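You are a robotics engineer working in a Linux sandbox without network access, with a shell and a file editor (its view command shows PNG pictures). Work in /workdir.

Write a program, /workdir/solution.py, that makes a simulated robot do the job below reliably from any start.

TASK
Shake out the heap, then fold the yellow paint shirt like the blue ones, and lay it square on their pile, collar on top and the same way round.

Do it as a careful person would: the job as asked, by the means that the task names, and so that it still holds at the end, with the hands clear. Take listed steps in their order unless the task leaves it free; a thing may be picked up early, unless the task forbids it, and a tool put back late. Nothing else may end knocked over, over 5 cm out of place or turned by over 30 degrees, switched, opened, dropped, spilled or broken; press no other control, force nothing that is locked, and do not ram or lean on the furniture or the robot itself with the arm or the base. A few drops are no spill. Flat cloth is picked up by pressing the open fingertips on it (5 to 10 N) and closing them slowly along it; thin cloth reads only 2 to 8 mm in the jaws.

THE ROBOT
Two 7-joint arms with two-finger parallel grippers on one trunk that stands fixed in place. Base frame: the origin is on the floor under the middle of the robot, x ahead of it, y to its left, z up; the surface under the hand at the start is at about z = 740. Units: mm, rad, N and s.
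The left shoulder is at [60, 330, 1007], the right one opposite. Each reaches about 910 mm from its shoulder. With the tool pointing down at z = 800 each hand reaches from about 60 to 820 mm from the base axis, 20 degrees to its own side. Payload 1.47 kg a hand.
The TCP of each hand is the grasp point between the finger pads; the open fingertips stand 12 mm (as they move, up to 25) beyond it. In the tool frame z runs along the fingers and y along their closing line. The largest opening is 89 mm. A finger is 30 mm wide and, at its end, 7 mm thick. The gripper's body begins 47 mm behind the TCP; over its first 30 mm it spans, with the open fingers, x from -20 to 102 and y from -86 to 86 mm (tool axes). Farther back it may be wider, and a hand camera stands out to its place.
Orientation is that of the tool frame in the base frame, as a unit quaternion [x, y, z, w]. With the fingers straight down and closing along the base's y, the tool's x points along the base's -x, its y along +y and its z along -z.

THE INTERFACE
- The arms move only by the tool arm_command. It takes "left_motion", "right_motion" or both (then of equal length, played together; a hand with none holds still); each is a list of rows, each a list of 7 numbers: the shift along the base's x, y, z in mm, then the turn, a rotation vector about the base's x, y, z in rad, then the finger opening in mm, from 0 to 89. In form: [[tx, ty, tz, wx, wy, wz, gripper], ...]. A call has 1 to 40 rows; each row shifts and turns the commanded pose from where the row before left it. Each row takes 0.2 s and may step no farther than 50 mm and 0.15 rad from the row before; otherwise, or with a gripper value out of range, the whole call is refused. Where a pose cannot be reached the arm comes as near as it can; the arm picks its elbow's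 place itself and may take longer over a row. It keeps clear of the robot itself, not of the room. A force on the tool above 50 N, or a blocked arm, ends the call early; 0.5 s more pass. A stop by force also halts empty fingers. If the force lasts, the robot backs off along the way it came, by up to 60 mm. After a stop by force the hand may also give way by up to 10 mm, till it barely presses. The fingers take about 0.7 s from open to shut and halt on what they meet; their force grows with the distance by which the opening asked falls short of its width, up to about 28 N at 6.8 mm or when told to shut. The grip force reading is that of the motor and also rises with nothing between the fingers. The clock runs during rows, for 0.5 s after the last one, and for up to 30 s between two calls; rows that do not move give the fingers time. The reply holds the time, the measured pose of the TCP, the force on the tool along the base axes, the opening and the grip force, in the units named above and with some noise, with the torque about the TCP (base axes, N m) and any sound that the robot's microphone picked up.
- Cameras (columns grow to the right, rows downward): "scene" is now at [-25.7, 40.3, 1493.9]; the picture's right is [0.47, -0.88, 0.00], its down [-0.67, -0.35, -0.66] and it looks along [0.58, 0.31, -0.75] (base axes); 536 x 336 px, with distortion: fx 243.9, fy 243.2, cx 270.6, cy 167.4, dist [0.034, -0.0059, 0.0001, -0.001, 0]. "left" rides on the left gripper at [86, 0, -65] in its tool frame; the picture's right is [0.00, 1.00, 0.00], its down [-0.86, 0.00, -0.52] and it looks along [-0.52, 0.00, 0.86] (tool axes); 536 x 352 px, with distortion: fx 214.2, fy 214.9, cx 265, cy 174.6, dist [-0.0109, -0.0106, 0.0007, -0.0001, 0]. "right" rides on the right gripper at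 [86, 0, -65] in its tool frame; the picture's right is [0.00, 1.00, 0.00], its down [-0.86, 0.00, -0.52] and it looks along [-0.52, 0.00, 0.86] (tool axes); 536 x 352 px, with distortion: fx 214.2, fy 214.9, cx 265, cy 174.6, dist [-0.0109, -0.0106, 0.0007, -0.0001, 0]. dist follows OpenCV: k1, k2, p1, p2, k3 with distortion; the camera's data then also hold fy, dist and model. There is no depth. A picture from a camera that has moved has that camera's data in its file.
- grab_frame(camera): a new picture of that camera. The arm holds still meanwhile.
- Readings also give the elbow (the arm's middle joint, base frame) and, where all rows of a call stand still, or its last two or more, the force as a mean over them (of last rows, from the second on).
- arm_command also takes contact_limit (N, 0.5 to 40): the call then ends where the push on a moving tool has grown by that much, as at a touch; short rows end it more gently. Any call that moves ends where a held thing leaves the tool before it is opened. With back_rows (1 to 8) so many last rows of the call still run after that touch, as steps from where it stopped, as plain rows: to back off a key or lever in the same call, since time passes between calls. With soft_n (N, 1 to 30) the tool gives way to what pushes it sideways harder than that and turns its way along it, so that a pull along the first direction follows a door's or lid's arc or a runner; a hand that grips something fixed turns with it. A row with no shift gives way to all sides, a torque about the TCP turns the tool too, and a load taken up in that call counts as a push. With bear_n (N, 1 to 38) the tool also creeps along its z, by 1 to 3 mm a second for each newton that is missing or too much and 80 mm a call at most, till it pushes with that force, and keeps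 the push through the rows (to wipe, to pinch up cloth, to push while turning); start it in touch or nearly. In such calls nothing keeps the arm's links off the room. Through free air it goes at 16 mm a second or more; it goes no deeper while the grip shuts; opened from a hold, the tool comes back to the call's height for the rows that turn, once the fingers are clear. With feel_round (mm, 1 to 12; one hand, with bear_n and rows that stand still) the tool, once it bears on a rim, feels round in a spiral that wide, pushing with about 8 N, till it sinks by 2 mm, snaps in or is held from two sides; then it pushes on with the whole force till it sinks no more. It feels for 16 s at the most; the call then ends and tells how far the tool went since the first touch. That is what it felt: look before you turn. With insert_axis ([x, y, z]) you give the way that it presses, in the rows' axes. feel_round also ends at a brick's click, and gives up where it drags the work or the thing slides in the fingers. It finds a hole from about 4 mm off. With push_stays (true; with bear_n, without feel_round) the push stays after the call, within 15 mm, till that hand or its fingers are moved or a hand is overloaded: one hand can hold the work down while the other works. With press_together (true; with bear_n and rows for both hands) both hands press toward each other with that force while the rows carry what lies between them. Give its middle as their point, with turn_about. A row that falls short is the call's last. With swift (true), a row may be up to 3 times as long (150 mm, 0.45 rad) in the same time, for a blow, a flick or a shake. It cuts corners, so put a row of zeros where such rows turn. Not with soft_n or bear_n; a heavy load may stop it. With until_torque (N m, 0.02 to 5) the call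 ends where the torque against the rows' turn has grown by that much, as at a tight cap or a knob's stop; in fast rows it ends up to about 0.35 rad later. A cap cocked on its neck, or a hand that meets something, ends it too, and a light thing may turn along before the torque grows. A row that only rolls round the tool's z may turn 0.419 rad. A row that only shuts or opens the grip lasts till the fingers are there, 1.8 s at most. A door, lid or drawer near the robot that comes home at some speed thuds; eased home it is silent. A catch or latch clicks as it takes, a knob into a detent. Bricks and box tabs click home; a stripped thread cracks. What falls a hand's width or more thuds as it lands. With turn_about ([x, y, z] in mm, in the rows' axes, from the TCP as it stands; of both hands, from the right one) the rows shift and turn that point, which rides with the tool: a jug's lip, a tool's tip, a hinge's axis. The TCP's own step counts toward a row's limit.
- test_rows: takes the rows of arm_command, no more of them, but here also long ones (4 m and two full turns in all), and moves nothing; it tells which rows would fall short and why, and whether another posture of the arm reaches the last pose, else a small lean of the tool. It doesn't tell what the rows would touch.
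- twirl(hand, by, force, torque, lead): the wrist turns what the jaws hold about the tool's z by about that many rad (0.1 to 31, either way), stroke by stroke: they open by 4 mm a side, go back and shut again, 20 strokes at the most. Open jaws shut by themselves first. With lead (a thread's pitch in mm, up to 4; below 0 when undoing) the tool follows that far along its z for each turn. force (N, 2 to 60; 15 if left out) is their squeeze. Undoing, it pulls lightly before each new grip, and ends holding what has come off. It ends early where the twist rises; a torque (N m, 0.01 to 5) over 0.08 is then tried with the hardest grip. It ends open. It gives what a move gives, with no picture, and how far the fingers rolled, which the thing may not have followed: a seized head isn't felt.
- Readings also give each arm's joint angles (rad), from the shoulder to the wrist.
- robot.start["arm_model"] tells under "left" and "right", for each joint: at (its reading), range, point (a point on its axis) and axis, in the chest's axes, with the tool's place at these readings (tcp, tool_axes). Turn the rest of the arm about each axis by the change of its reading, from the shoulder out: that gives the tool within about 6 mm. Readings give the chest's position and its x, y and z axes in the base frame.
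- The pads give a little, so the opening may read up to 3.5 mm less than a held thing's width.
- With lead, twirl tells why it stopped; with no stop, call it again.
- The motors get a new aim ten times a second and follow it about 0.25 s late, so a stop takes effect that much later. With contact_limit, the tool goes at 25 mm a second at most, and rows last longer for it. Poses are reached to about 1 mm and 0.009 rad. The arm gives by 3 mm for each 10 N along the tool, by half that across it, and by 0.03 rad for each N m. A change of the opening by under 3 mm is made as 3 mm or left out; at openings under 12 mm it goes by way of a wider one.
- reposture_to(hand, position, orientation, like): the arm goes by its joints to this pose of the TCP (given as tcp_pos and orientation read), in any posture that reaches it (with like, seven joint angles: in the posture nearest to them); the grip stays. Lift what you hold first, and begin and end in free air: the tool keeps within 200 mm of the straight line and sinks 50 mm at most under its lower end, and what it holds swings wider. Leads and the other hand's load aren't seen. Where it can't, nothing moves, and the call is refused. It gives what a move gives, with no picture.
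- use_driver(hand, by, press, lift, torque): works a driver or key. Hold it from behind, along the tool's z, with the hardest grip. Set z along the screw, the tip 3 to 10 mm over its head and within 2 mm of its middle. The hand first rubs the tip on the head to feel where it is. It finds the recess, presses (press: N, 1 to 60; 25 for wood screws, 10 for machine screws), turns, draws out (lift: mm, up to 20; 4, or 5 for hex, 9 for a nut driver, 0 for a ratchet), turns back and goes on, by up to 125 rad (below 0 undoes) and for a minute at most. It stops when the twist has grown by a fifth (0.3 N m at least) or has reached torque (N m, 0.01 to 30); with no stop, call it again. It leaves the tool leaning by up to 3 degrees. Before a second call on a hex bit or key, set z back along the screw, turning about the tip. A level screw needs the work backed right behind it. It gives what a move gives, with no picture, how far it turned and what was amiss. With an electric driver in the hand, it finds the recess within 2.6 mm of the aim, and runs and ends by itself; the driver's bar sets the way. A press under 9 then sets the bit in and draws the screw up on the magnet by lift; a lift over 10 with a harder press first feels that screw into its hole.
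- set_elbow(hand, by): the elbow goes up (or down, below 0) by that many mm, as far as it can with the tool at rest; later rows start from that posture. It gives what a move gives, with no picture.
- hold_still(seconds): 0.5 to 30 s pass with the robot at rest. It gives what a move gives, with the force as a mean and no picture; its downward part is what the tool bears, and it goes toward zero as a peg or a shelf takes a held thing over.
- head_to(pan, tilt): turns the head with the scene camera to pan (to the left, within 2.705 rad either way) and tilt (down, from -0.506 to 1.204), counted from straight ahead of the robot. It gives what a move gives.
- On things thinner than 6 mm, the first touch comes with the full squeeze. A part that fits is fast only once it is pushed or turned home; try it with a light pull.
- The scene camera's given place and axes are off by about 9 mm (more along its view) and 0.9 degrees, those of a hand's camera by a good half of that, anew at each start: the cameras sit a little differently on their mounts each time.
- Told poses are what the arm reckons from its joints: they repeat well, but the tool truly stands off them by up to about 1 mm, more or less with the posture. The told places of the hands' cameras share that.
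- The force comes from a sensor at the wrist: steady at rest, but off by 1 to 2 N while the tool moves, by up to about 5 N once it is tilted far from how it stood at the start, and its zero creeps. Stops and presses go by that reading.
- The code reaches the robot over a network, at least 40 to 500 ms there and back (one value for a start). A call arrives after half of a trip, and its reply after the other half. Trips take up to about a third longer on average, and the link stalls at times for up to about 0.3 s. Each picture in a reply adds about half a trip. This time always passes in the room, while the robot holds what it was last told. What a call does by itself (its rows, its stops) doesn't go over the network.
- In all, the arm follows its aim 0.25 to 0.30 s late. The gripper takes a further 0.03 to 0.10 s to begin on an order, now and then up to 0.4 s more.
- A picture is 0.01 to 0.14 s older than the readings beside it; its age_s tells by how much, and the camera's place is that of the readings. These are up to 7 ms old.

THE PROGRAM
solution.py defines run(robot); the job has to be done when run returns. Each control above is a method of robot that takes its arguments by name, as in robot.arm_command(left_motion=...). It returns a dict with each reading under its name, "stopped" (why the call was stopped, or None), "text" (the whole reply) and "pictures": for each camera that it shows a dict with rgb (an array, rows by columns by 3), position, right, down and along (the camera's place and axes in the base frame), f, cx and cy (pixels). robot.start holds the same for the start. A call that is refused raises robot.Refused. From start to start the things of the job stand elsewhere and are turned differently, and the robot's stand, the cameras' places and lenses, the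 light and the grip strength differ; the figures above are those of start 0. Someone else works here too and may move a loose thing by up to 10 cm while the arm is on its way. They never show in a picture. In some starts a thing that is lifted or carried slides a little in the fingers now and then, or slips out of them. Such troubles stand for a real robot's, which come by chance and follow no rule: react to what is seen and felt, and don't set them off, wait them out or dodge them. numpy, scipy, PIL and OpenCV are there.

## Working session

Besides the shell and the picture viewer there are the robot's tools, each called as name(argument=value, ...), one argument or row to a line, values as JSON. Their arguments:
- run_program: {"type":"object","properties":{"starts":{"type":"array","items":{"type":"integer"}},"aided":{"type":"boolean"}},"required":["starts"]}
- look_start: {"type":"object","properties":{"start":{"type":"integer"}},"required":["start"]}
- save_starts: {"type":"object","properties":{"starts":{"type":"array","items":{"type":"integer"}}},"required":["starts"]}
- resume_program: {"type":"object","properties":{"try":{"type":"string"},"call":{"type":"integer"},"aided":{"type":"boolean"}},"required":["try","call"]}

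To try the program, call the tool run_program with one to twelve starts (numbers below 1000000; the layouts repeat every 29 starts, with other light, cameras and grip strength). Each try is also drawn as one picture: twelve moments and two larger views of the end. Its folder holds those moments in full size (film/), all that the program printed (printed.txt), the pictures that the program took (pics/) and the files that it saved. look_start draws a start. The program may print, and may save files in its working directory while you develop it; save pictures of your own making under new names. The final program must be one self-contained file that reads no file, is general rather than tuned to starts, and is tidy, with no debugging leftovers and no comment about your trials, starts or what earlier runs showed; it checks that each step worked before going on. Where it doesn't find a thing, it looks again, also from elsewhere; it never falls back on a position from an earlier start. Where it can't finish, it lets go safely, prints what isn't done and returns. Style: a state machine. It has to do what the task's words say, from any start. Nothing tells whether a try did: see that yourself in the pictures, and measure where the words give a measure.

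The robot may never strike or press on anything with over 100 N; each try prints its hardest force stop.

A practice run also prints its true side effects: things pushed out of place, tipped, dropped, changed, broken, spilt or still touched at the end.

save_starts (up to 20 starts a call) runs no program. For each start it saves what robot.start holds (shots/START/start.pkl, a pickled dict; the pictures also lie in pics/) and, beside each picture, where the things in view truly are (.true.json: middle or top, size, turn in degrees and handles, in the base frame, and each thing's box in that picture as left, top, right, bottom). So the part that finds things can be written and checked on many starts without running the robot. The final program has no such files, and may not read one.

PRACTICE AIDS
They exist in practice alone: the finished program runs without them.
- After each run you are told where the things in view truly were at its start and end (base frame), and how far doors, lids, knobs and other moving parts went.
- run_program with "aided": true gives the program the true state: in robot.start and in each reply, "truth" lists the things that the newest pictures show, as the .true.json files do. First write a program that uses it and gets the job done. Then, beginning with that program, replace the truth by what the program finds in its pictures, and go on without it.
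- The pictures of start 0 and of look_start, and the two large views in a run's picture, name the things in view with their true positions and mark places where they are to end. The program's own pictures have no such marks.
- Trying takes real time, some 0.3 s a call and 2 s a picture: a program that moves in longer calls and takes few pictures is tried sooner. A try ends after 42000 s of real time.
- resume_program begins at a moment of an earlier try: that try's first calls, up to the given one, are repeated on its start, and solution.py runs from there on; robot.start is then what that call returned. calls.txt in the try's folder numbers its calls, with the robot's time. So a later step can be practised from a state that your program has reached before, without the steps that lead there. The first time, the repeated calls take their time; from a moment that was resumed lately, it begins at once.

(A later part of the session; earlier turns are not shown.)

```bash
cd /workdir; sed -n 1,420p solution.py
```

```text
"""Shake out the yellow shirt, fold it like the blue ones and lay it on their pile."""
from collections import namedtuple

import cv2
import numpy as np
from scipy.optimize import least_squares
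from scipy.spatial import cKDTree
from scipy.spatial.distance import cdist
from scipy.spatial.transform import Rotation

LEFT, RIGHT = "left", "right"
HANDS = (LEFT, RIGHT)
TABLE = 740.0
PILE_HEIGHT, BASKET_HEIGHT = 42.0, 85.0
FOLDED = np.array([189.0, 229.0])  # width and length of a folded shirt
rad = np.radians
V = dict()  #DEV
note = lambda *a, **k: None  #DEV


# ---------------------------------------------------------------- plane geometry

def unit(heading):
    return np.array([np.cos(heading), np.sin(heading)])


def heading_of(vector):
    return float(np.arctan2(vector[1], vector[0]))


def wrap(angle, about=0.0, period=2 * np.pi):
    return about + (angle - about + period / 2) % period - period / 2


def length(vector):
    return float(np.linalg.norm(vector))


def axes(heading):
    """Columns: to the right of the heading (u), and along it (v)."""
    c, s = np.cos(heading), np.sin(heading)
    return np.stack([np.stack([s, c], -1), np.stack([-c, s], -1)], -2)


class Frame:
    """A place and a heading on the table."""

    def __init__(self, origin, heading):
        self.origin, self.heading = np.array(origin, float), float(heading)
        self.u, self.v = axes(self.heading).T

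    def place(self, *uv):
        return self.origin + np.squeeze(np.array(uv, float)) @ axes(self.heading).T

    def local(self, xy):
        return (np.asarray(xy, float) - self.origin) @ axes(self.heading)


# ---------------------------------------------------------------- pictures as maps of the table

CELL = 2.0
MAP_ORIGIN = np.array([80.0, -350.0])
GRID_X, GRID_Y = np.meshgrid(np.arange(MAP_ORIGIN[0], 1000, CELL), np.arange(MAP_ORIGIN[1], 950, CELL), indexing="ij")


def to_cell(xy):
    """Column and row in the map."""
    return ((np.asarray(xy, float) - MAP_ORIGIN) / CELL)[..., ::-1]


def from_cell(cell):
    return MAP_ORIGIN + np.asarray(cell, float)[..., ::-1] * CELL


def disc(radius):
    n = 2 * int(round(radius / CELL)) + 1
    return cv2.getStructuringElement(cv2.MORPH_ELLIPSE, (n, n))


def morph(mask, operation, radius):
    return cv2.morphologyEx(mask.astype(np.uint8), operation, disc(radius)) > 0


def depth_in(mask):
    return CELL * cv2.distanceTransform(mask.astype(np.uint8), cv2.DIST_L2, 3)


def largest(mask):
    count, labels, stats, _ = cv2.connectedComponentsWithStats(mask.astype(np.uint8), connectivity=4)
    return labels == 1 + np.argmax(stats[1:, cv2.CC_STAT_AREA]) if count > 1 else np.zeros(mask.shape, bool)


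def contour(mask):
    return max(cv2.findContours(mask.astype(np.uint8), cv2.RETR_EXTERNAL, cv2.CHAIN_APPROX_NONE)[0], key=len)


def filled(cells):
    return cv2.fillPoly(np.zeros(GRID_X.shape, np.uint8), [cells], 1) > 0


def hull_of(mask):
    return filled(cv2.convexHull(cv2.findNonZero(mask.astype(np.uint8))))


def area(mask):
    return float(mask.sum()) * CELL ** 2


def points(mask, every=1):
    part = np.s_[::every, ::every]
    return np.c_[GRID_X[part][mask[part]], GRID_Y[part][mask[part]]]


def resample(polygon, step):
    closed = np.vstack([polygon, polygon[:1]])
    run = np.r_[0, np.cumsum(np.linalg.norm(np.diff(closed, axis=0), axis=1))]
    at = np.arange(step / 2, run[-1], step)
    return np.c_[np.interp(at, run, closed[:, 0]), np.interp(at, run, closed[:, 1])]


def outward_normals(curve, span):
    along = np.roll(curve, -span, 0) - np.roll(curve, span, 0)
    normals = np.c_[along[:, 1], -along[:, 0]] / (np.linalg.norm(along, axis=1)[:, None] + 1e-9)
    return normals * np.sign(np.sum(normals * (curve - curve.mean(0))))


class TopView:
    """A picture projected onto a level plane, with its colours balanced on the grey table."""

    def __init__(self, picture, height):
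        ray = np.stack([GRID_X, GRID_Y, np.full_like(GRID_X, height)], -1) - picture["position"]
        depth = np.maximum(ray @ picture["along"], 1e-3)
        x, y = ray @ picture["right"] / depth, ray @ picture["down"] / depth
        k1, k2, p1, p2, k3 = picture.get("dist", [0] * 5)
        r2 = np.minimum(x * x + y * y, 3.2)
        gain = 1 + r2 * (k1 + r2 * (k2 + r2 * k3))
        col = picture["f"] * (x * gain + 2 * p1 * x * y + p2 * (r2 + 2 * x * x)) + picture["cx"]
        row = picture.get("fy", picture["f"]) * (y * gain + p1 * (r2 + 2 * y * y) + 2 * p2 * x * y) + picture["cy"]
        rows, cols = picture["rgb"].shape[:2]
        self.seen = (r2 < 3.2) & (col > 0) & (col < cols - 1) & (row > 0) & (row < rows - 1)
        col, row = (np.where(self.seen, a, -9).astype(np.float32) for a in (col, row))
        self.rgb = cv2.remap(np.ascontiguousarray(picture["rgb"]), col, row, cv2.INTER_LINEAR)
        colour = self.rgb.astype(np.float32) + 1
        high, low = colour.max(-1), colour.min(-1)
        grey = self.seen & (high > 70) & (high < 253) & (low > 0.72 * high)
        colour /= np.median(colour[grey], axis=0) if grey.sum() > 500 else 170.0
        r, g, b = np.moveaxis(colour, -1, 0)
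        self.light = colour.mean(-1)
        self.yellow = self.seen & (b < 0.66 * g) & (g > 0.76 * r) & (g < 1.08 * r) & (g > 0.13)
        self.purple = self.seen & (b > 1.12 * g) & (r > 0.95 * g) & (b > 0.2)
        self.blue = self.seen & (b > 1.45 * r) & (g > 1.15 * r) & (b > 0.12)
        self.wood = self.seen & (g < 0.8 * r) & (b < 0.9 * g) & (g > 0.13)


def find_front_edge(picture):
    """The x of the table's near edge: the first step in brightness on the way toward the robot."""
    view = TopView(picture, TABLE)
    x, y = picture["position"][:2]
    band = np.abs(GRID_Y[0] - y) < 170
    usable = (view.seen & ~morph(view.yellow, cv2.MORPH_DILATE, 8))[:, band]
    light = np.log(cv2.blur(view.light, (5, 1))[:, band])
    for row in range(int(to_cell([x - 80, y])[1]), 3, -1):
        both = usable[row - 3] & usable[row + 3]
        if both.sum() > 40 and abs(np.median((light[row + 3] - light[row - 3])[both])) > 0.12:
            return float(GRID_X[row - 2, 0])
    return None


def find_basket_side(picture, front):
    """The y of the wall of the basket behind the pile, from the shadow at its foot."""
    view = TopView(picture, TABLE)
    band = np.abs(GRID_X[:, 0] - front - 420) < 45
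    light = np.median(np.log(np.where(view.yellow, 1, view.light)[band]), 0)
    trough = (np.minimum(np.roll(light, 25), np.roll(light, -25)) - light > 0.15) & (GRID_Y[0] < picture["position"][1])
    if not trough.any():
        return None
    near_first = np.abs(GRID_Y[0] - GRID_Y[0, trough].max()) < 50
    return float(GRID_Y[0, near_first][np.argmin(light[near_first])])


def find_woodwork_side(picture, front):
    """The y at which the wooden things on the left of the table begin."""
    view = TopView(picture, TABLE)
    wood = morph(view.wood & ~morph(morph(view.yellow, cv2.MORPH_OPEN, 10), cv2.MORPH_DILATE, 6), cv2.MORPH_OPEN, 12)
    wood &= (GRID_Y > picture["position"][1]) & (np.abs(GRID_X - front - 250) < 250)
    return float(GRID_Y[wood].min()) if wood.any() else None


def find_pile(picture):
    """The middle of the blue pile, headed toward its collars."""
    footprint, ink = np.ones(GRID_X.shape, bool), None
    for height in (TABLE + 6, TABLE + PILE_HEIGHT - 3):
        view = TopView(picture, height)
        blue = largest(morph(morph(view.blue, cv2.MORPH_OPEN, 4), cv2.MORPH_CLOSE, 8))
        if area(blue) < 12000:
            return None
        hull = hull_of(blue)
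        if (morph(hull, cv2.MORPH_DILATE, 4) & ~view.seen).any():
            return None
        footprint &= hull
        ink = view.purple & hull
    if area(ink) < 500 or not 30000 < area(footprint) < 60000:
        return None
    middle, _, turn = cv2.minAreaRect(points(footprint).astype(np.float32))
    return Frame(middle, wrap(rad(turn), heading_of(middle - points(ink).mean(0)), np.pi / 2))


# ---------------------------------------------------------------- how the hand camera sits on its mount

MOUNT_PLAY = np.r_[[3.0] * 3, [rad(0.3)] * 3]  # likely shift and turn, in the camera's axes


def camera_axes(picture):
    return np.array([picture[name] for name in ("right", "down", "along")], float)


def remounted(picture, error):
    """A picture with its camera's place and axes corrected."""
    told = camera_axes(picture)
    right, down, along = Rotation.from_rotvec(error[3:]).as_matrix().T @ told
    return {**picture, "position": picture["position"] + error[:3] @ told, "right": right, "down": down, "along": along}


def match_marks(pictures, front):
    """Where the same paint marks on the table appear in two pictures."""
    marks, bare = [], GRID_X > front + 20
    for view in (TopView(picture, TABLE) for picture in pictures):
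        colour = np.log(view.rgb + 20.0).astype(np.float32)
        marks.append(cv2.GaussianBlur(colour, (0, 0), 1.2) - cv2.GaussianBlur(colour, (0, 0), 6))
        bare &= view.seen & morph(np.abs(np.log(view.light)) < 0.4, cv2.MORPH_CLOSE, 14)
        bare &= ~morph(view.yellow | view.blue, cv2.MORPH_OPEN, 10)
    bare = np.pad(morph(bare, cv2.MORPH_ERODE, 22)[30:-30, 30:-30], 30).astype(np.uint8)
    spots = cv2.goodFeaturesToTrack(np.linalg.norm(marks[1], axis=-1), 120, 0.01, 8, mask=bare, blockSize=5)
    pairs = []
    for col, row in [] if spots is None else spots[:, 0].astype(int):
        wide, narrow = (m[row - n:row + n + 1, col - n:col + n + 1] for m, n in zip(marks, (28, 10)))
        match = cv2.resize(cv2.matchTemplate(wide, narrow, cv2.TM_CCOEFF_NORMED), None, fx=5, fy=5, interpolation=cv2.INTER_CUBIC)
        _, best, _, at = cv2.minMaxLoc(match)
        if best > 0.65:
            pairs.append(from_cell([(np.array(at) - 2) / 5 - 18 + (col, row), (col, row)]))
    return np.reshape(pairs, (-1, 2, 2))


def find_mount_error(pictures, front):
    """The correction that makes two pictures of one hand camera agree about the table."""
    pairs = match_marks(pictures, front)

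    def on_table(picture, xy, error):
        true = remounted(picture, error)
        rays = (np.c_[xy, np.full(len(xy), TABLE)] - picture["position"]) @ camera_axes(picture).T @ camera_axes(true)
        return true["position"][:2] + rays[:, :2] * (TABLE - true["position"][2]) / rays[:, 2:]

    def gaps(shares):
        return np.subtract(*[on_table(picture, pairs[:, k], shares * MOUNT_PLAY) for k, picture in enumerate(pictures)])

    shares = np.zeros(6)
    for tolerance in (15, 6, 3, 1.5, 1.5):
        weights = 0.5 / np.sqrt(1 + (np.linalg.norm(gaps(shares), axis=1, keepdims=True) / tolerance) ** 4)
        shares = least_squares(lambda s: np.r_[(gaps(s) * weights).ravel(), s], shares).x
    agreeing = np.sum(np.linalg.norm(gaps(shares), axis=1) < 2)
    return shares * MOUNT_PLAY if agreeing >= 10 else np.zeros(6)


# ---------------------------------------------------------------- the shirt

# Outline of the flat shirt: u across from its middle, v up from the hem.
HEM_CORNER, ARMPIT, CUFF, SLEEVE_TIP, NECK_POINT = np.array([(145., 0), (159, 252), (200, 237), (253, 318), (57, 428)])
HALF_PATTERN = np.array([(0, 0), HEM_CORNER, ARMPIT, CUFF, SLEEVE_TIP, (135, 383), NECK_POINT, (30, 419), (0, 416)])
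PATTERN = np.vstack([HALF_PATTERN, HALF_PATTERN[-2:0:-1] * [-1, 1]])
RIM = resample(PATTERN, 12)
RIM_NORMALS = outward_normals(RIM, 1)
RIM_WEIGHTS = 1 + 1.5 * (np.linalg.norm(np.abs(RIM) - CUFF, axis=1) < 70)
PATTERN_CORNERS = [(HEM_CORNER, 135), (CUFF, 107), (SLEEVE_TIP, 197), (NECK_POINT, 262)]
PATTERN_MARGIN = np.array([350, 90])
OFF_PATTERN = depth_in(
    cv2.fillPoly(np.ones((300, 350), np.uint8), [np.round((PATTERN + PATTERN_MARGIN) / CELL).astype(np.int32)], 0))
HEM_GRIP = np.array([121.0, 23.0])
SLEEVE_GRIP = np.array([222.0, 312.0])

# A rectangle fitted to folded cloth: a frame at the middle of its lower end, its measures,
# how far the cloth sticks out of it and how much of it the cloth covers.
Box = namedtuple("Box", "frame width length bulge fill")


class Corner:
    def __init__(self, place, inward, bluntness):
        self.place, self.inward, self.bluntness = place, inward / length(inward), bluntness

    def inside(self, depth):
        return self.place + depth * self.inward


class Shirt:
    """The yellow shirt's silhouette in one picture."""

    def __init__(self, picture, height=TABLE + 5):
        view = self.view = TopView(picture, height)
        cloth = morph(morph(view.yellow, cv2.MORPH_CLOSE, 3), cv2.MORPH_OPEN, 5)
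        cloth &= largest(morph(cloth, cv2.MORPH_DILATE, 10))
        self.found = area(cloth) > 6000
        if not self.found:
            return
        ink = morph(morph((view.purple | view.blue) & hull_of(cloth) & ~cloth, cv2.MORPH_CLOSE, 8), cv2.MORPH_OPEN, 10)
        self.mask = filled(contour(largest(morph(cloth | ink, cv2.MORPH_CLOSE, 5))))
        self.area = area(self.mask)
        self.ink = view.purple & morph(self.mask, cv2.MORPH_ERODE, 10)
        self.edge = resample(from_cell(contour(self.mask)[:, 0]), 4)
        self.corners = self.find_corners()

    def find_corners(self, radius=45):
        """Convex corners of the silhouette, the sharpest first."""
        kernel = disc(radius).astype(np.float32) / disc(radius).sum()
        col, row = np.round(to_cell(self.edge)).astype(int).T
        share, x, y = (cv2.filter2D((self.mask * a).astype(np.float32), -1, kernel)[row, col] for a in (1, GRID_X, GRID_Y))
        corners = []
        for i in np.argsort(share):
            sharpest_here = share[i] <= share[np.arange(i - 4, i + 5) % len(share)].min()
            if share[i] < 0.43 and sharpest_here and all(length(self.edge[i] - c.place) > radius for c in corners):
                corners.append(Corner(self.edge[i], np.array([x[i], y[i]]) / share[i] - self.edge[i], float(share[i])))
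        return corners

    def fit_pattern(self, likely_heading=None):
        """Lay the flat pattern on the silhouette: its frame, a score to 1, and each rim point's misfit."""
        normal_weight = 30.0
        tree = cKDTree(np.c_[self.edge, normal_weight * outward_normals(self.edge, 3)])
        body = points(self.mask, 6)
        poses = []
        for corner in self.corners[:9]:
            for uv, bisector in PATTERN_CORNERS:
                for side in (1, -1):
                    for turn in (-0.25, 0, 0.25):
                        heading = heading_of(corner.inward) - side * rad(bisector - 90) + turn
                        poses.append([*(corner.place - axes(heading) @ (uv * [side, 1])), heading])
        poses = np.array(poses or [[*body.mean(0), 0]])
        for width in (28, 24, 20, 16, 14, 12, 12, 12, None):
            turns = axes(poses[:, 2])
            rim = poses[:, None, :2] + np.einsum("nij,kj->nki", turns, RIM)
            normals = np.einsum("nij,kj->nki", turns, RIM_NORMALS)
            misfit, nearest = tree.query(np.concatenate([rim, normal_weight * normals], -1), distance_upper_bound=70)
            misfit, nearest = np.minimum(misfit, 100), np.minimum(nearest, len(self.edge) - 1)
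            if width is None:
                break
            weight = RIM_WEIGHTS * np.exp(-0.5 * (misfit / width) ** 2)
            middle = rim.mean(1)
            arm = (rim - middle[:, None]) / 200
            slope = np.dstack([normals, arm[..., 0] * normals[..., 1] - arm[..., 1] * normals[..., 0]])
            gap = ((self.edge[nearest] - rim) * normals).sum(-1)
            step = np.linalg.solve(np.einsum("nk,nki,nkj->nij", weight, slope, slope) + np.eye(3),
                                   np.einsum("nk,nki,nk->ni", weight, slope, gap)[..., None])[..., 0]
            poses[:, 2] += step[:, 2] / 200
            poses[:, :2] = middle + step[:, :2] - axes(poses[:, 2]) @ RIM.mean(0)
        inside = np.einsum("nki,nij->nkj", body[None] - poses[:, None, :2], turns)
        col, row = np.moveaxis(np.round((inside + PATTERN_MARGIN) / CELL).astype(int), -1, 0)
        off = OFF_PATTERN[np.clip(row, 0, 299), np.clip(col, 0, 349)]
        scores = np.average(np.exp(-0.5 * (misfit / 13) ** 2), 1, RIM_WEIGHTS) - 0.7 * np.clip((off - 8) / 30, 0, 1).mean(1)
        unlikely = 0 if likely_heading is None else np.abs(wrap(poses[:, 2] - likely_heading)) > rad(25)
        best = int(np.argmax(scores - 0.15 * unlikely))
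        return Frame(poses[best, :2], wrap(poses[best, 2], rad(90))), float(scores[best]), misfit[best]

    def nearest_edge(self, xy):
        return self.edge[np.argmin(np.linalg.norm(self.edge - xy, axis=1))]

    def nearest_inside(self, xy, depth):
        """The point nearest to a given one that has cloth all round it."""
        depths = depth_in(self.mask)
        inner = points(depths >= min(depth, depths.max()))
        return inner[np.argmin(np.linalg.norm(inner - xy, axis=1))]

    def span(self, frame, axis, at, band=12):
        """Where the silhouette begins and ends along one axis of a frame, at a value of the other."""
        uv = frame.local(self.edge)
        values = uv[np.abs(uv[:, 1 - axis] - at) < band, axis]
        return (values.min(), values.max()) if len(values) else (0.0, 0.0)

    def box(self, heading):
        """The rectangle that fits the silhouette, lengthwise near a heading."""
        frame = Frame(self.edge.mean(0), heading)
        for _ in range(3):
            v = frame.local(self.edge)[:, 1]
            levels = np.linspace(v.min() + 30, v.max() - 55, 15)
            spans = np.array([self.span(frame, 0, level, 5) for level in levels])
            slope, shift = np.polyfit(levels, spans.mean(1), 1)
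            frame = Frame(frame.place(shift, 0), frame.heading - np.arctan(slope))
        start = np.median([self.span(frame, 1, u, 5)[0] for u in range(-50, 51, 10)])
        frame = Frame(frame.place(0, start), frame.heading)
        u, v = frame.local(self.edge).T
        width = float(np.median(np.ptp(spans, axis=1)))
        bulge = max(np.abs(u).max() - width / 2, -v.min())
        return Box(frame, width, float(v.max()), float(bulge), self.area / max(width * v.max(), 1))


# ---------------------------------------------------------------- the arms

SHOULDER = {LEFT: np.array([60.0, 330.0, 1007.0]), RIGHT: np.array([60.0, -330.0, 1007.0])}
TIP = 24.0  # the shut fingertips stand this far beyond the TCP
EASY_STRETCH, FULL_STRETCH = 618.0, 628.0  # from the shoulder to the wrist
GAPE = 46.0
# Balls round the gripper, its camera and the wrist, and round one shut finger: x, y, z in the tool frame, and the radius.
BODY = np.array([(0, 22, -80, 36), (0, -22, -80, 36), (0, 0, -125, 55), (87, 0, -66, 21), (-52, 0, -78, 23),
                 (0, 0, -190, 50), (0, 0, -260, 60)])
FINGER = np.array([(8, 3, 17, 7), (-8, 3, 17, 7), (5, 7, -4, 13), (-5, 7, -4, 13), (0, 15, -35, 19), (0, 23, -62, 19)])

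# An open hand just above the cloth. Where sweep is not zero, the finger on that side stays put
# while the other one sweeps the cloth's edge up to it.
Grasp = namedtuple("Grasp", "pose sweep")


class Interrupted(Exception):
    """A step did not go as planned."""


def tool_turn(spin, lean):
    return Rotation.from_rotvec([lean[1], -lean[0], 0]) * Rotation.from_euler("z", spin) * Rotation.from_euler("x", np.pi)


def bearing(hand, xy):
    return heading_of(np.asarray(xy)[:2] - SHOULDER[hand][:2])


def stretch(hand, tip, lean):
```

```bash
cd /workdir; sed -n 420,790p solution.py
```

```text
def stretch(hand, tip, lean):
    tilt = length(lean)
    along = np.r_[np.sinc(tilt / np.pi) * np.asarray(lean), -np.cos(tilt)]
    wrist = np.asarray(tip) - (247 + TIP) * along - SHOULDER[hand]
    return float(np.hypot(length(wrist - (wrist @ along) * along) - 76, wrist @ along))


def least_lean(hand, tip, wanted=(0, 0), limit=EASY_STRETCH):
    """The lean of the fingers nearest to a wanted one with which the arm reaches a point."""
    leans = [wanted + tilt * unit(bearing(hand, tip)) for tilt in rad(np.arange(0, 80, 2))]
    return min(leans, key=lambda lean: max(stretch(hand, tip, lean), limit))


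def far_limit(y):
    """How far ahead the right hand can hold cloth up at this y."""
    return SHOULDER[RIGHT][0] + np.sqrt(max(800 ** 2 - (y - SHOULDER[RIGHT][1]) ** 2, 300 ** 2))


class Pose:
    """A hand's fingertip point, the heading of its camera side, the lean of its fingers and their opening."""

    def __init__(self, hand, tip, spin, opening, lean=None):
        self.hand, self.tip, self.spin, self.opening = hand, np.array(tip, float), float(spin), float(opening)
        self.lean = least_lean(hand, self.tip) if lean is None else np.array(lean, float)
        self.turn = tool_turn(self.spin, self.lean)
        self.tcp = self.tip - TIP * self.turn.as_matrix()[:, 2]
        self.height = self.tip[2] - TABLE

    def to(self, xy, height, spin=None, opening=None, lean=None):
        """This hand at another place; the height counts from the table."""
        return Pose(self.hand, [*xy[:2], TABLE + height], self.spin if spin is None else spin,
                    self.opening if opening is None else opening, lean)

    def shifted(self, x=0.0, y=0.0, z=0.0, opening=None):
        tip = self.tip + [x, y, z]
        lean = self.lean if stretch(self.hand, tip, self.lean) < FULL_STRETCH + 6 else None
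        return Pose(self.hand, tip, self.spin, self.opening if opening is None else opening, lean)

    def toward(self, other, share):
        def mix(a, b):
            return a + (b - a) * share

        return Pose(self.hand, mix(self.tip, other.tip), mix(self.spin, other.spin), other.opening, mix(self.lean, other.lean))

    def row_to(self, other):
        return np.r_[other.tcp - self.tcp, (other.turn * self.turn.inv()).as_rotvec(), other.opening]

    def balls(self):
        """Middles and radii of balls that enclose the hand."""
        finger = FINGER + [0, self.opening / 2, 0, 0]
        balls = np.vstack([BODY, finger, finger * [1, -1, 1, 1]])
        return self.tcp + self.turn.apply(balls[:, :3]), balls[:, 3]


def plan_grasp(hand, xy, ridge, inward=None, turn=0.0, least_tilt=0):
    """A pinch at a point that raises a fold along a heading, or None where the hand does not reach.

    With an inward direction it sweeps up the cloth's edge. The wrist is left room to turn the cloth afterwards.
    """
    if length(xy - SHOULDER[hand][:2]) < 178:
        return None
    outward = bearing(hand, xy)
    wanted = wrap(ridge, outward - turn / 2, np.pi)
    best, least = None, np.inf
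    for share in (0, 0.25, 0.5, 0.75, 1):
        spin = wanted + share * wrap(outward - wanted, 0, np.pi)
        ahead, across = unit(wrap(spin, outward, np.pi)), unit(spin + np.pi / 2)
        sweep = np.zeros(2) if inward is None else across * (across @ inward)
        for tilt in rad(np.arange(least_tilt, 37, 3)):
            end = np.array([*(xy + min(12, 50 * tilt) * ahead), TABLE + 7 + 15 * np.sin(tilt)])
            start, effort = end - [*(sweep * GAPE / 2), 0], tilt + 0.4 * abs(spin - wanted)
            if effort < least and all(stretch(hand, tip, tilt * ahead) <= FULL_STRETCH + 2 for tip in (start, end)):
                best, least = Grasp(Pose(hand, start, spin, GAPE, tilt * ahead), sweep), effort
    return best


def hands_clear(left, right):
    """Whether two poses keep the grippers apart and the arms uncrossed."""
    (left_middles, radii), (right_middles, _) = left.balls(), right.balls()
    gap = (cdist(left_middles, right_middles) - radii - radii[:, None]).min()
    line = np.degrees(wrap(heading_of(left.tip - right.tip), rad(90)))
    return gap > 18 and -25 < line < 205 and length(left.tip - right.tip) > np.interp(line, [10, 40, 120, 170], [200, 170, 170, 225])


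def raised(poses, height):
    """Poses higher up; a right hand that would rise under the left forearm leans out of its way."""
    poses = [pose.shifted(z=height) for pose in poses]
    if len(poses) == 2 and abs(heading_of(poses[0].tip - poses[1].tip)) < rad(35) and length(poses[0].tip - poses[1].tip) > 180:
        poses[1] = poses[1].to(poses[1].tip, poses[1].height, lean=poses[1].lean + [0, rad(0.25) * height])
    return poses


class Pair:
    """Both hands side by side on one end of the folded cloth, leaning away from each other."""

    def __init__(self, middle, across, half, inward, gape, cant):
        """Across heads from the right hand to the left; cant lowers the finger that sweeps."""
        self.half, self.grasps = half, []
        for hand, side, tilts in ((LEFT, 1, [-16]), (RIGHT, -1, range(22, 41, 3))):
            for tilt in rad(tilts):
                height = 10 + 15 * abs(np.sin(tilt)) + gape / 2 * np.sin(cant)
                tip = [*(middle + side * half * unit(across) - inward * gape / 2), TABLE + height]
                lean = tilt * unit(across) + cant * inward
                if stretch(hand, tip, lean) <= FULL_STRETCH:
                    break
            pose = Pose(hand, tip, wrap(across, rad(45)), gape, least_lean(hand, tip, lean, FULL_STRETCH))
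            self.grasps.append(Grasp(pose, inward))

    def at(self, middle, across, height, dodge=0.0):
        """The shut hands elsewhere; dodge leans the right wrist back, out from under the left forearm."""
        poses = []
        for hand, side, tilt, roll in ((LEFT, 1, rad(-16), 0), (RIGHT, -1, rad(22), dodge)):
            tip = [*(middle + side * self.half * unit(across)), TABLE + height]
            lean = tilt * unit(across) + roll * unit(across + np.pi / 2)
            poses.append(Pose(hand, tip, wrap(across, rad(45)), 0, least_lean(hand, tip, lean, FULL_STRETCH)))
        return poses


class Arms:
    """Turns poses into rows, and keeps track of where the hands were sent."""

    def __init__(self, robot):
        self.robot, self.reading, self.pose = robot, robot.start, {}
        for hand, way in ((LEFT, 1), (RIGHT, -1)):
            wrist = way * self.reading[hand + "_joint angles"][6]
            self.measure(hand, bearing(hand, self.reading[hand + "_tcp_pos"]) + wrist, self.reading[hand + "_width"])

    def measure(self, hand, spin_near, opening):
        turn = Rotation.from_quat(self.reading[hand + "_orientation"])
        along = turn.as_matrix()[:, 2]
        lean = along[:2] / np.sinc(np.arccos(np.clip(-along[2], -1, 1)) / np.pi)
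        spin = heading_of((Rotation.from_rotvec([-lean[1], lean[0], 0]) * turn).as_matrix()[:, 0])
        tip = np.array(self.reading[hand + "_tcp_pos"]) + TIP * along
        self.pose[hand] = Pose(hand, tip, wrap(spin, spin_near), min(opening, 89), lean)

    def path_through(self, hands, stations):
        path = [{hand: self.pose[hand] for hand in hands}]
        for *poses, step in stations:
            start = path[-1]
            goal = {**start, **{p.hand: p for p in poses}}
            for count in range(1, 200):
                part = [{h: start[h].toward(goal[h], k / count) for h in hands} for k in range(count + 1)]
                rows = np.array([a[h].row_to(b[h]) for a, b in zip(part, part[1:]) for h in hands])
                shift, turn = (np.linalg.norm(rows[:, k:k + 3], axis=1).max() for k in (0, 3))
                if shift <= step and turn <= (0.38 if step > 48 else 0.14):
                    break
            path += part[1:]
        return path

    def move(self, *stations, **options):
        """Pass through stations, each a tuple of poses and, last, the longest step in mm on the way there."""
        hands = [hand for hand in HANDS if any(p.hand == hand for *poses, _ in stations for p in poses)]
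        path = self.path_through(hands, stations)
        if any(step > 48 for *_, step in stations):
            options["swift"] = True
        for first in range(0, len(path) - 1, 40):
            part = path[first:first + 41]
            motions = {h + "_motion": [a[h].row_to(b[h]).tolist() for a, b in zip(part, part[1:])] for h in hands}
            try:
                self.reading = self.robot.arm_command(**motions, **options)
            except self.robot.Refused as refusal:
                raise Interrupted(refusal) from refusal
            stopped = self.reading["stopped"]
            for hand in hands:
                goal = self.pose[hand] = part[-1][hand]
                settled = length(motions[hand + "_motion"][-1][:3]) < 25
                astray = length(goal.tcp - self.reading[hand + "_tcp_pos"]) > 15
                if stopped or settled or astray:
                    self.measure(hand, goal.spin, goal.opening)
            if stopped and "contact_limit" in options:
                return
            if stopped:
                raise Interrupted(stopped)

    def holds(self, hand):
        return self.pose[hand].opening < 10 and 0.8 < self.reading[hand + "_width"] < 25

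    def require_hold(self, *hands):
        for hand in hands:
            if not self.holds(hand):
                raise Interrupted(f"the cloth is not in the {hand} hand")

    def pinch(self, *grasps, feel=False):
        """Press the open fingertips on the cloth and close them slowly along it; feel for its height where unsure."""
        def above(height):
            return raised([grasp.pose for grasp in grasps], height)

        if feel:
            self.move((*above(200), 110), (*above(140), 40))
            self.move((*above(0), 20), contact_limit=3)
        else:
            self.move((*above(100), 110), (*above(22), 80), (*above(0), 24))
        start = [self.pose[grasp.pose.hand] for grasp in grasps]
        stations = [(*start, 48)] * 4
        for share in (0.75, 0.52, 0.32, 0, 0):
            nudge = 0.3 * (len(stations) % 2)  # a row that only shuts the grip would last much longer
            stations.append((*[p.shifted(*(g.sweep * (p.opening * (1 - share) - 4) / 2 + nudge), opening=p.opening * share)
                               for p, g in zip(start, grasps)], 48))
        self.move(*stations, bear_n=7)
        for pose in start:
            self.pose[pose.hand] = self.pose[pose.hand].shifted(z=-3)
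        self.require_hold(*[pose.hand for pose in start])

    def letting_go(self):
        """The stations that open the shut hands and lift both clear."""
        opened = [p.shifted(opening=30) for p in self.pose.values() if p.opening < 10]
        low = [p for p in self.pose.values() if p.height < 170]
        lifted = [p.shifted(z=40, opening=44) for p in low]
        clear = [p.shifted(y=-70 * (p.hand == RIGHT), z=130, opening=44) for p in low]
        return [(*opened, 48)] * (2 if opened else 0) + [(*lifted, 48), (*clear, 100)] * bool(low)

    def line_of_hands(self):
        apart = self.pose[LEFT].tip - self.pose[RIGHT].tip
        return wrap(heading_of(apart), rad(90)), length(apart)


class Table:
    """What is known of the table: its front edge, the pile, and the things on either side of the free part."""

    def __init__(self, front):
        self.front, self.pile = front, None
        self.basket_side, self.woodwork_side = -1000.0, 2000.0
        self.spread_from = self.fold_from = None

    def update(self, picture):
        self.pile = find_pile(picture) or self.pile
        self.basket_side = find_basket_side(picture, self.front) or self.basket_side
        self.woodwork_side = find_woodwork_side(picture, self.front) or self.woodwork_side
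        if self.pile:
            pile_side = max(self.pile.place(FOLDED / 2 * [u, v])[1] for u in (-1, 1) for v in (-1, 1))
            self.spread_from = max(pile_side + 72, self.basket_side + 40, 150)
            self.fold_from = max(pile_side + 60, self.basket_side + 68, 198)

    def spot(self, ahead, along):
        """A place on the free part."""
        return np.array([self.front + ahead, self.spread_from + along])

    def steepest(self, xy, span):
        """The greatest heading at which a span from a place ends short of the woodwork."""
        return np.arcsin(np.clip((self.woodwork_side - 60 - xy[1]) / span, 0.5, 1))

    def has_room(self, grasp):
        """Whether the fingers stand on the table and the hand keeps clear of all on it."""
        if not grasp:
            return False
        for pose in grasp.pose.shifted(z=-9), grasp.pose.shifted(*grasp.sweep * GAPE / 2, -9, opening=0):
            middles, radii = pose.balls()
            x, y, height = (middles - [0, 0, TABLE]).T
            beyond = ([*(np.abs(self.pile.local(middles[:, :2])) - FOLDED / 2 - 10).T, height - PILE_HEIGHT - 2],
                      [self.front + 335 - x, y - self.basket_side - 8, height - BASKET_HEIGHT - 2],
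                      [self.woodwork_side - 20 - y, height - BASKET_HEIGHT])
            if any((np.linalg.norm(np.maximum(gaps, 0), axis=0) < radii).any() for gaps in beyond):
                return False
            if not self.front - 22 < x[height < 20].min() < self.front + 560:
                return False
        return True

    def first_with_room(self, grasps):
        return next(filter(self.has_room, grasps), None)


def shaking(poses, times):
    up, down = (*poses, 120), (*[p.shifted(z=-100) for p in poses], 120)
    return [up] + [down, down, up, up] * times


def flap_stations(pair, side, reach, line):
    """Stations that carry a side over its fold line; reach is how far from the middle each hand holds it."""
    stations = []
    for share in (0.2, 0.4, 0.6, 0.8, 1):
        at = [(side * (line[hand] + (reach[hand] - line[hand]) * np.cos(share * np.pi) + 10 * share),
               8 + 0.85 * (reach[hand] - line[hand]) * np.sin(share * np.pi) + loft * share)
              for hand, loft in ((RIGHT, 10), (LEFT, 15))]
        stations.append((*pair(*at), 42))
    return stations


# ---------------------------------------------------------------- the job

MOST_LIFTS, MOST_SETBACKS = 24, 14
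LAID_HEADING = rad(88)  # from hem to collar, as the shirt lies for folding
HALF_STRIP = FOLDED[0] / 2 - 3  # folded cloth widens and lengthens a little as it is carried
PARCEL_LENGTH = FOLDED[1] - 6


class Job:
    """A state machine: each state checks what it finds, does one step and returns the next state.

    survey -> shake_out -> assess <-> lay_by_ends / lay_by_side, till the shirt lies flat, face down and with its
    near side folded in -> fold_far_side -> fold_in_half -> stack -> inspect. An untidy result is shaken out again.
    """

    def __init__(self, robot):
        self.robot, self.arms = robot, Arms(robot)
        self.mount_error = np.zeros(6)
        self.table = self.picture = self.shirt = self.frame = self.grasps = self.resume = None
        self.lays, self.lifts, self.setbacks, self.extra_depth = [], 0, 0, 0

    def run(self):
        state = self.survey
        while state:
            note(state.__name__)  #DEV
            try:
                state = state()
            except Interrupted as reason:
                note("interrupted", reason)  #DEV
                print(f"{state.__name__} broke off: {str(reason)[:90]}")
                if state == self.give_up:
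                    return
                self.setbacks += 1
                self.extra_depth = (self.extra_depth + 5) % 15
                self.resume = state if state in (self.survey, self.fold_in_half, self.stack, self.inspect) else self.assess
                state = self.recover if self.setbacks <= MOST_SETBACKS else self.give_up

    # -- looking

    def parking(self, y=-170.0):
        return self.arms.pose[RIGHT].to([370, y], 270, spin=rad(50), opening=GAPE)

    def look(self, xy, height):
        """Let go, park the right hand and take a picture from above a point with the left one."""
        eye = self.arms.pose[LEFT].to(np.asarray(xy) - [50, 0], height, spin=0, opening=89, lean=[rad(18), 0])
        station = (eye, self.parking(min(-170, xy[1] - 250)), 120)
        self.arms.move(*self.arms.letting_go(), station, station)
        return remounted(self.robot.grab_frame(camera=LEFT)["pictures"][LEFT], self.mount_error)

    def look_at_shirt(self, xy, height, level):
        """Find the shirt as it lies at a level above the table; look from elsewhere too if it is not in view."""
        table = self.table
        for place, up in ((xy, height), (table.spot(260, 220), 500), (table.pile.origin + 60, 480), (table.spot(260, 370), 500)):
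            self.picture = self.look(place, up)
            self.shirt = Shirt(self.picture, TABLE + level)
            if self.shirt.found:
                return self.shirt
        raise Interrupted("the shirt is not in view")

    def survey(self):
        """Find the table's edge, the pile and the heap, and learn how the camera sits."""
        for xy in ([510, 300], [440, 150], [560, 50], [400, 400]):
            picture = self.look(xy, 500)
            if not self.table:
                front = find_front_edge(picture)
                if front is None:
                    continue
                self.table = Table(front)
                self.mount_error = find_mount_error([self.robot.start["pictures"][LEFT], picture], front)
                picture = remounted(picture, self.mount_error)
            self.table.update(picture)
            if self.table.pile:
                note("table", {k: np.round(getattr(v, "origin", v)).tolist() for k, v in vars(self.table).items()})  #DEV
                self.shirt = Shirt(picture)
                return self.shake_out if self.shirt.found else self.assess
        print("Not done: nothing was folded, since the pile or the table's edge was not found.")
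        return None

    def assess(self):
        """Look at the shirt on the table and choose how to open it further."""
        former_area = self.shirt.area if self.shirt.found else 0
        shirt = self.look_at_shirt(self.table.spot(260, 220), 500, 5)
        self.table.update(self.picture)
        last = self.lays[-1] if self.lays else None
        laid_by_side = last in (self.lay_by_side, self.smooth)
        self.frame, score, misfit = shirt.fit_pattern(LAID_HEADING if laid_by_side else None)
        flat, face_down = self.lies_flat(misfit), area(shirt.ink) < 400
        note("score %.2f area %.0f print %.0f heading %.0f" % (score, shirt.area, area(shirt.ink), np.degrees(self.frame.heading)), shirt=shirt, frame=self.frame)  #DEV
        if flat and face_down:
            return self.fold_far_side
        if self.lifts >= MOST_LIFTS:
            return self.give_up
        if self.arms.reading["clock"] > V.get("limit", 1e9): return self.give_up  #DEV
        if not self.lifts or self.lays.count(self.lay_by_side) >= 6 or self.lays.count(self.lay_by_ends) >= 4:
```

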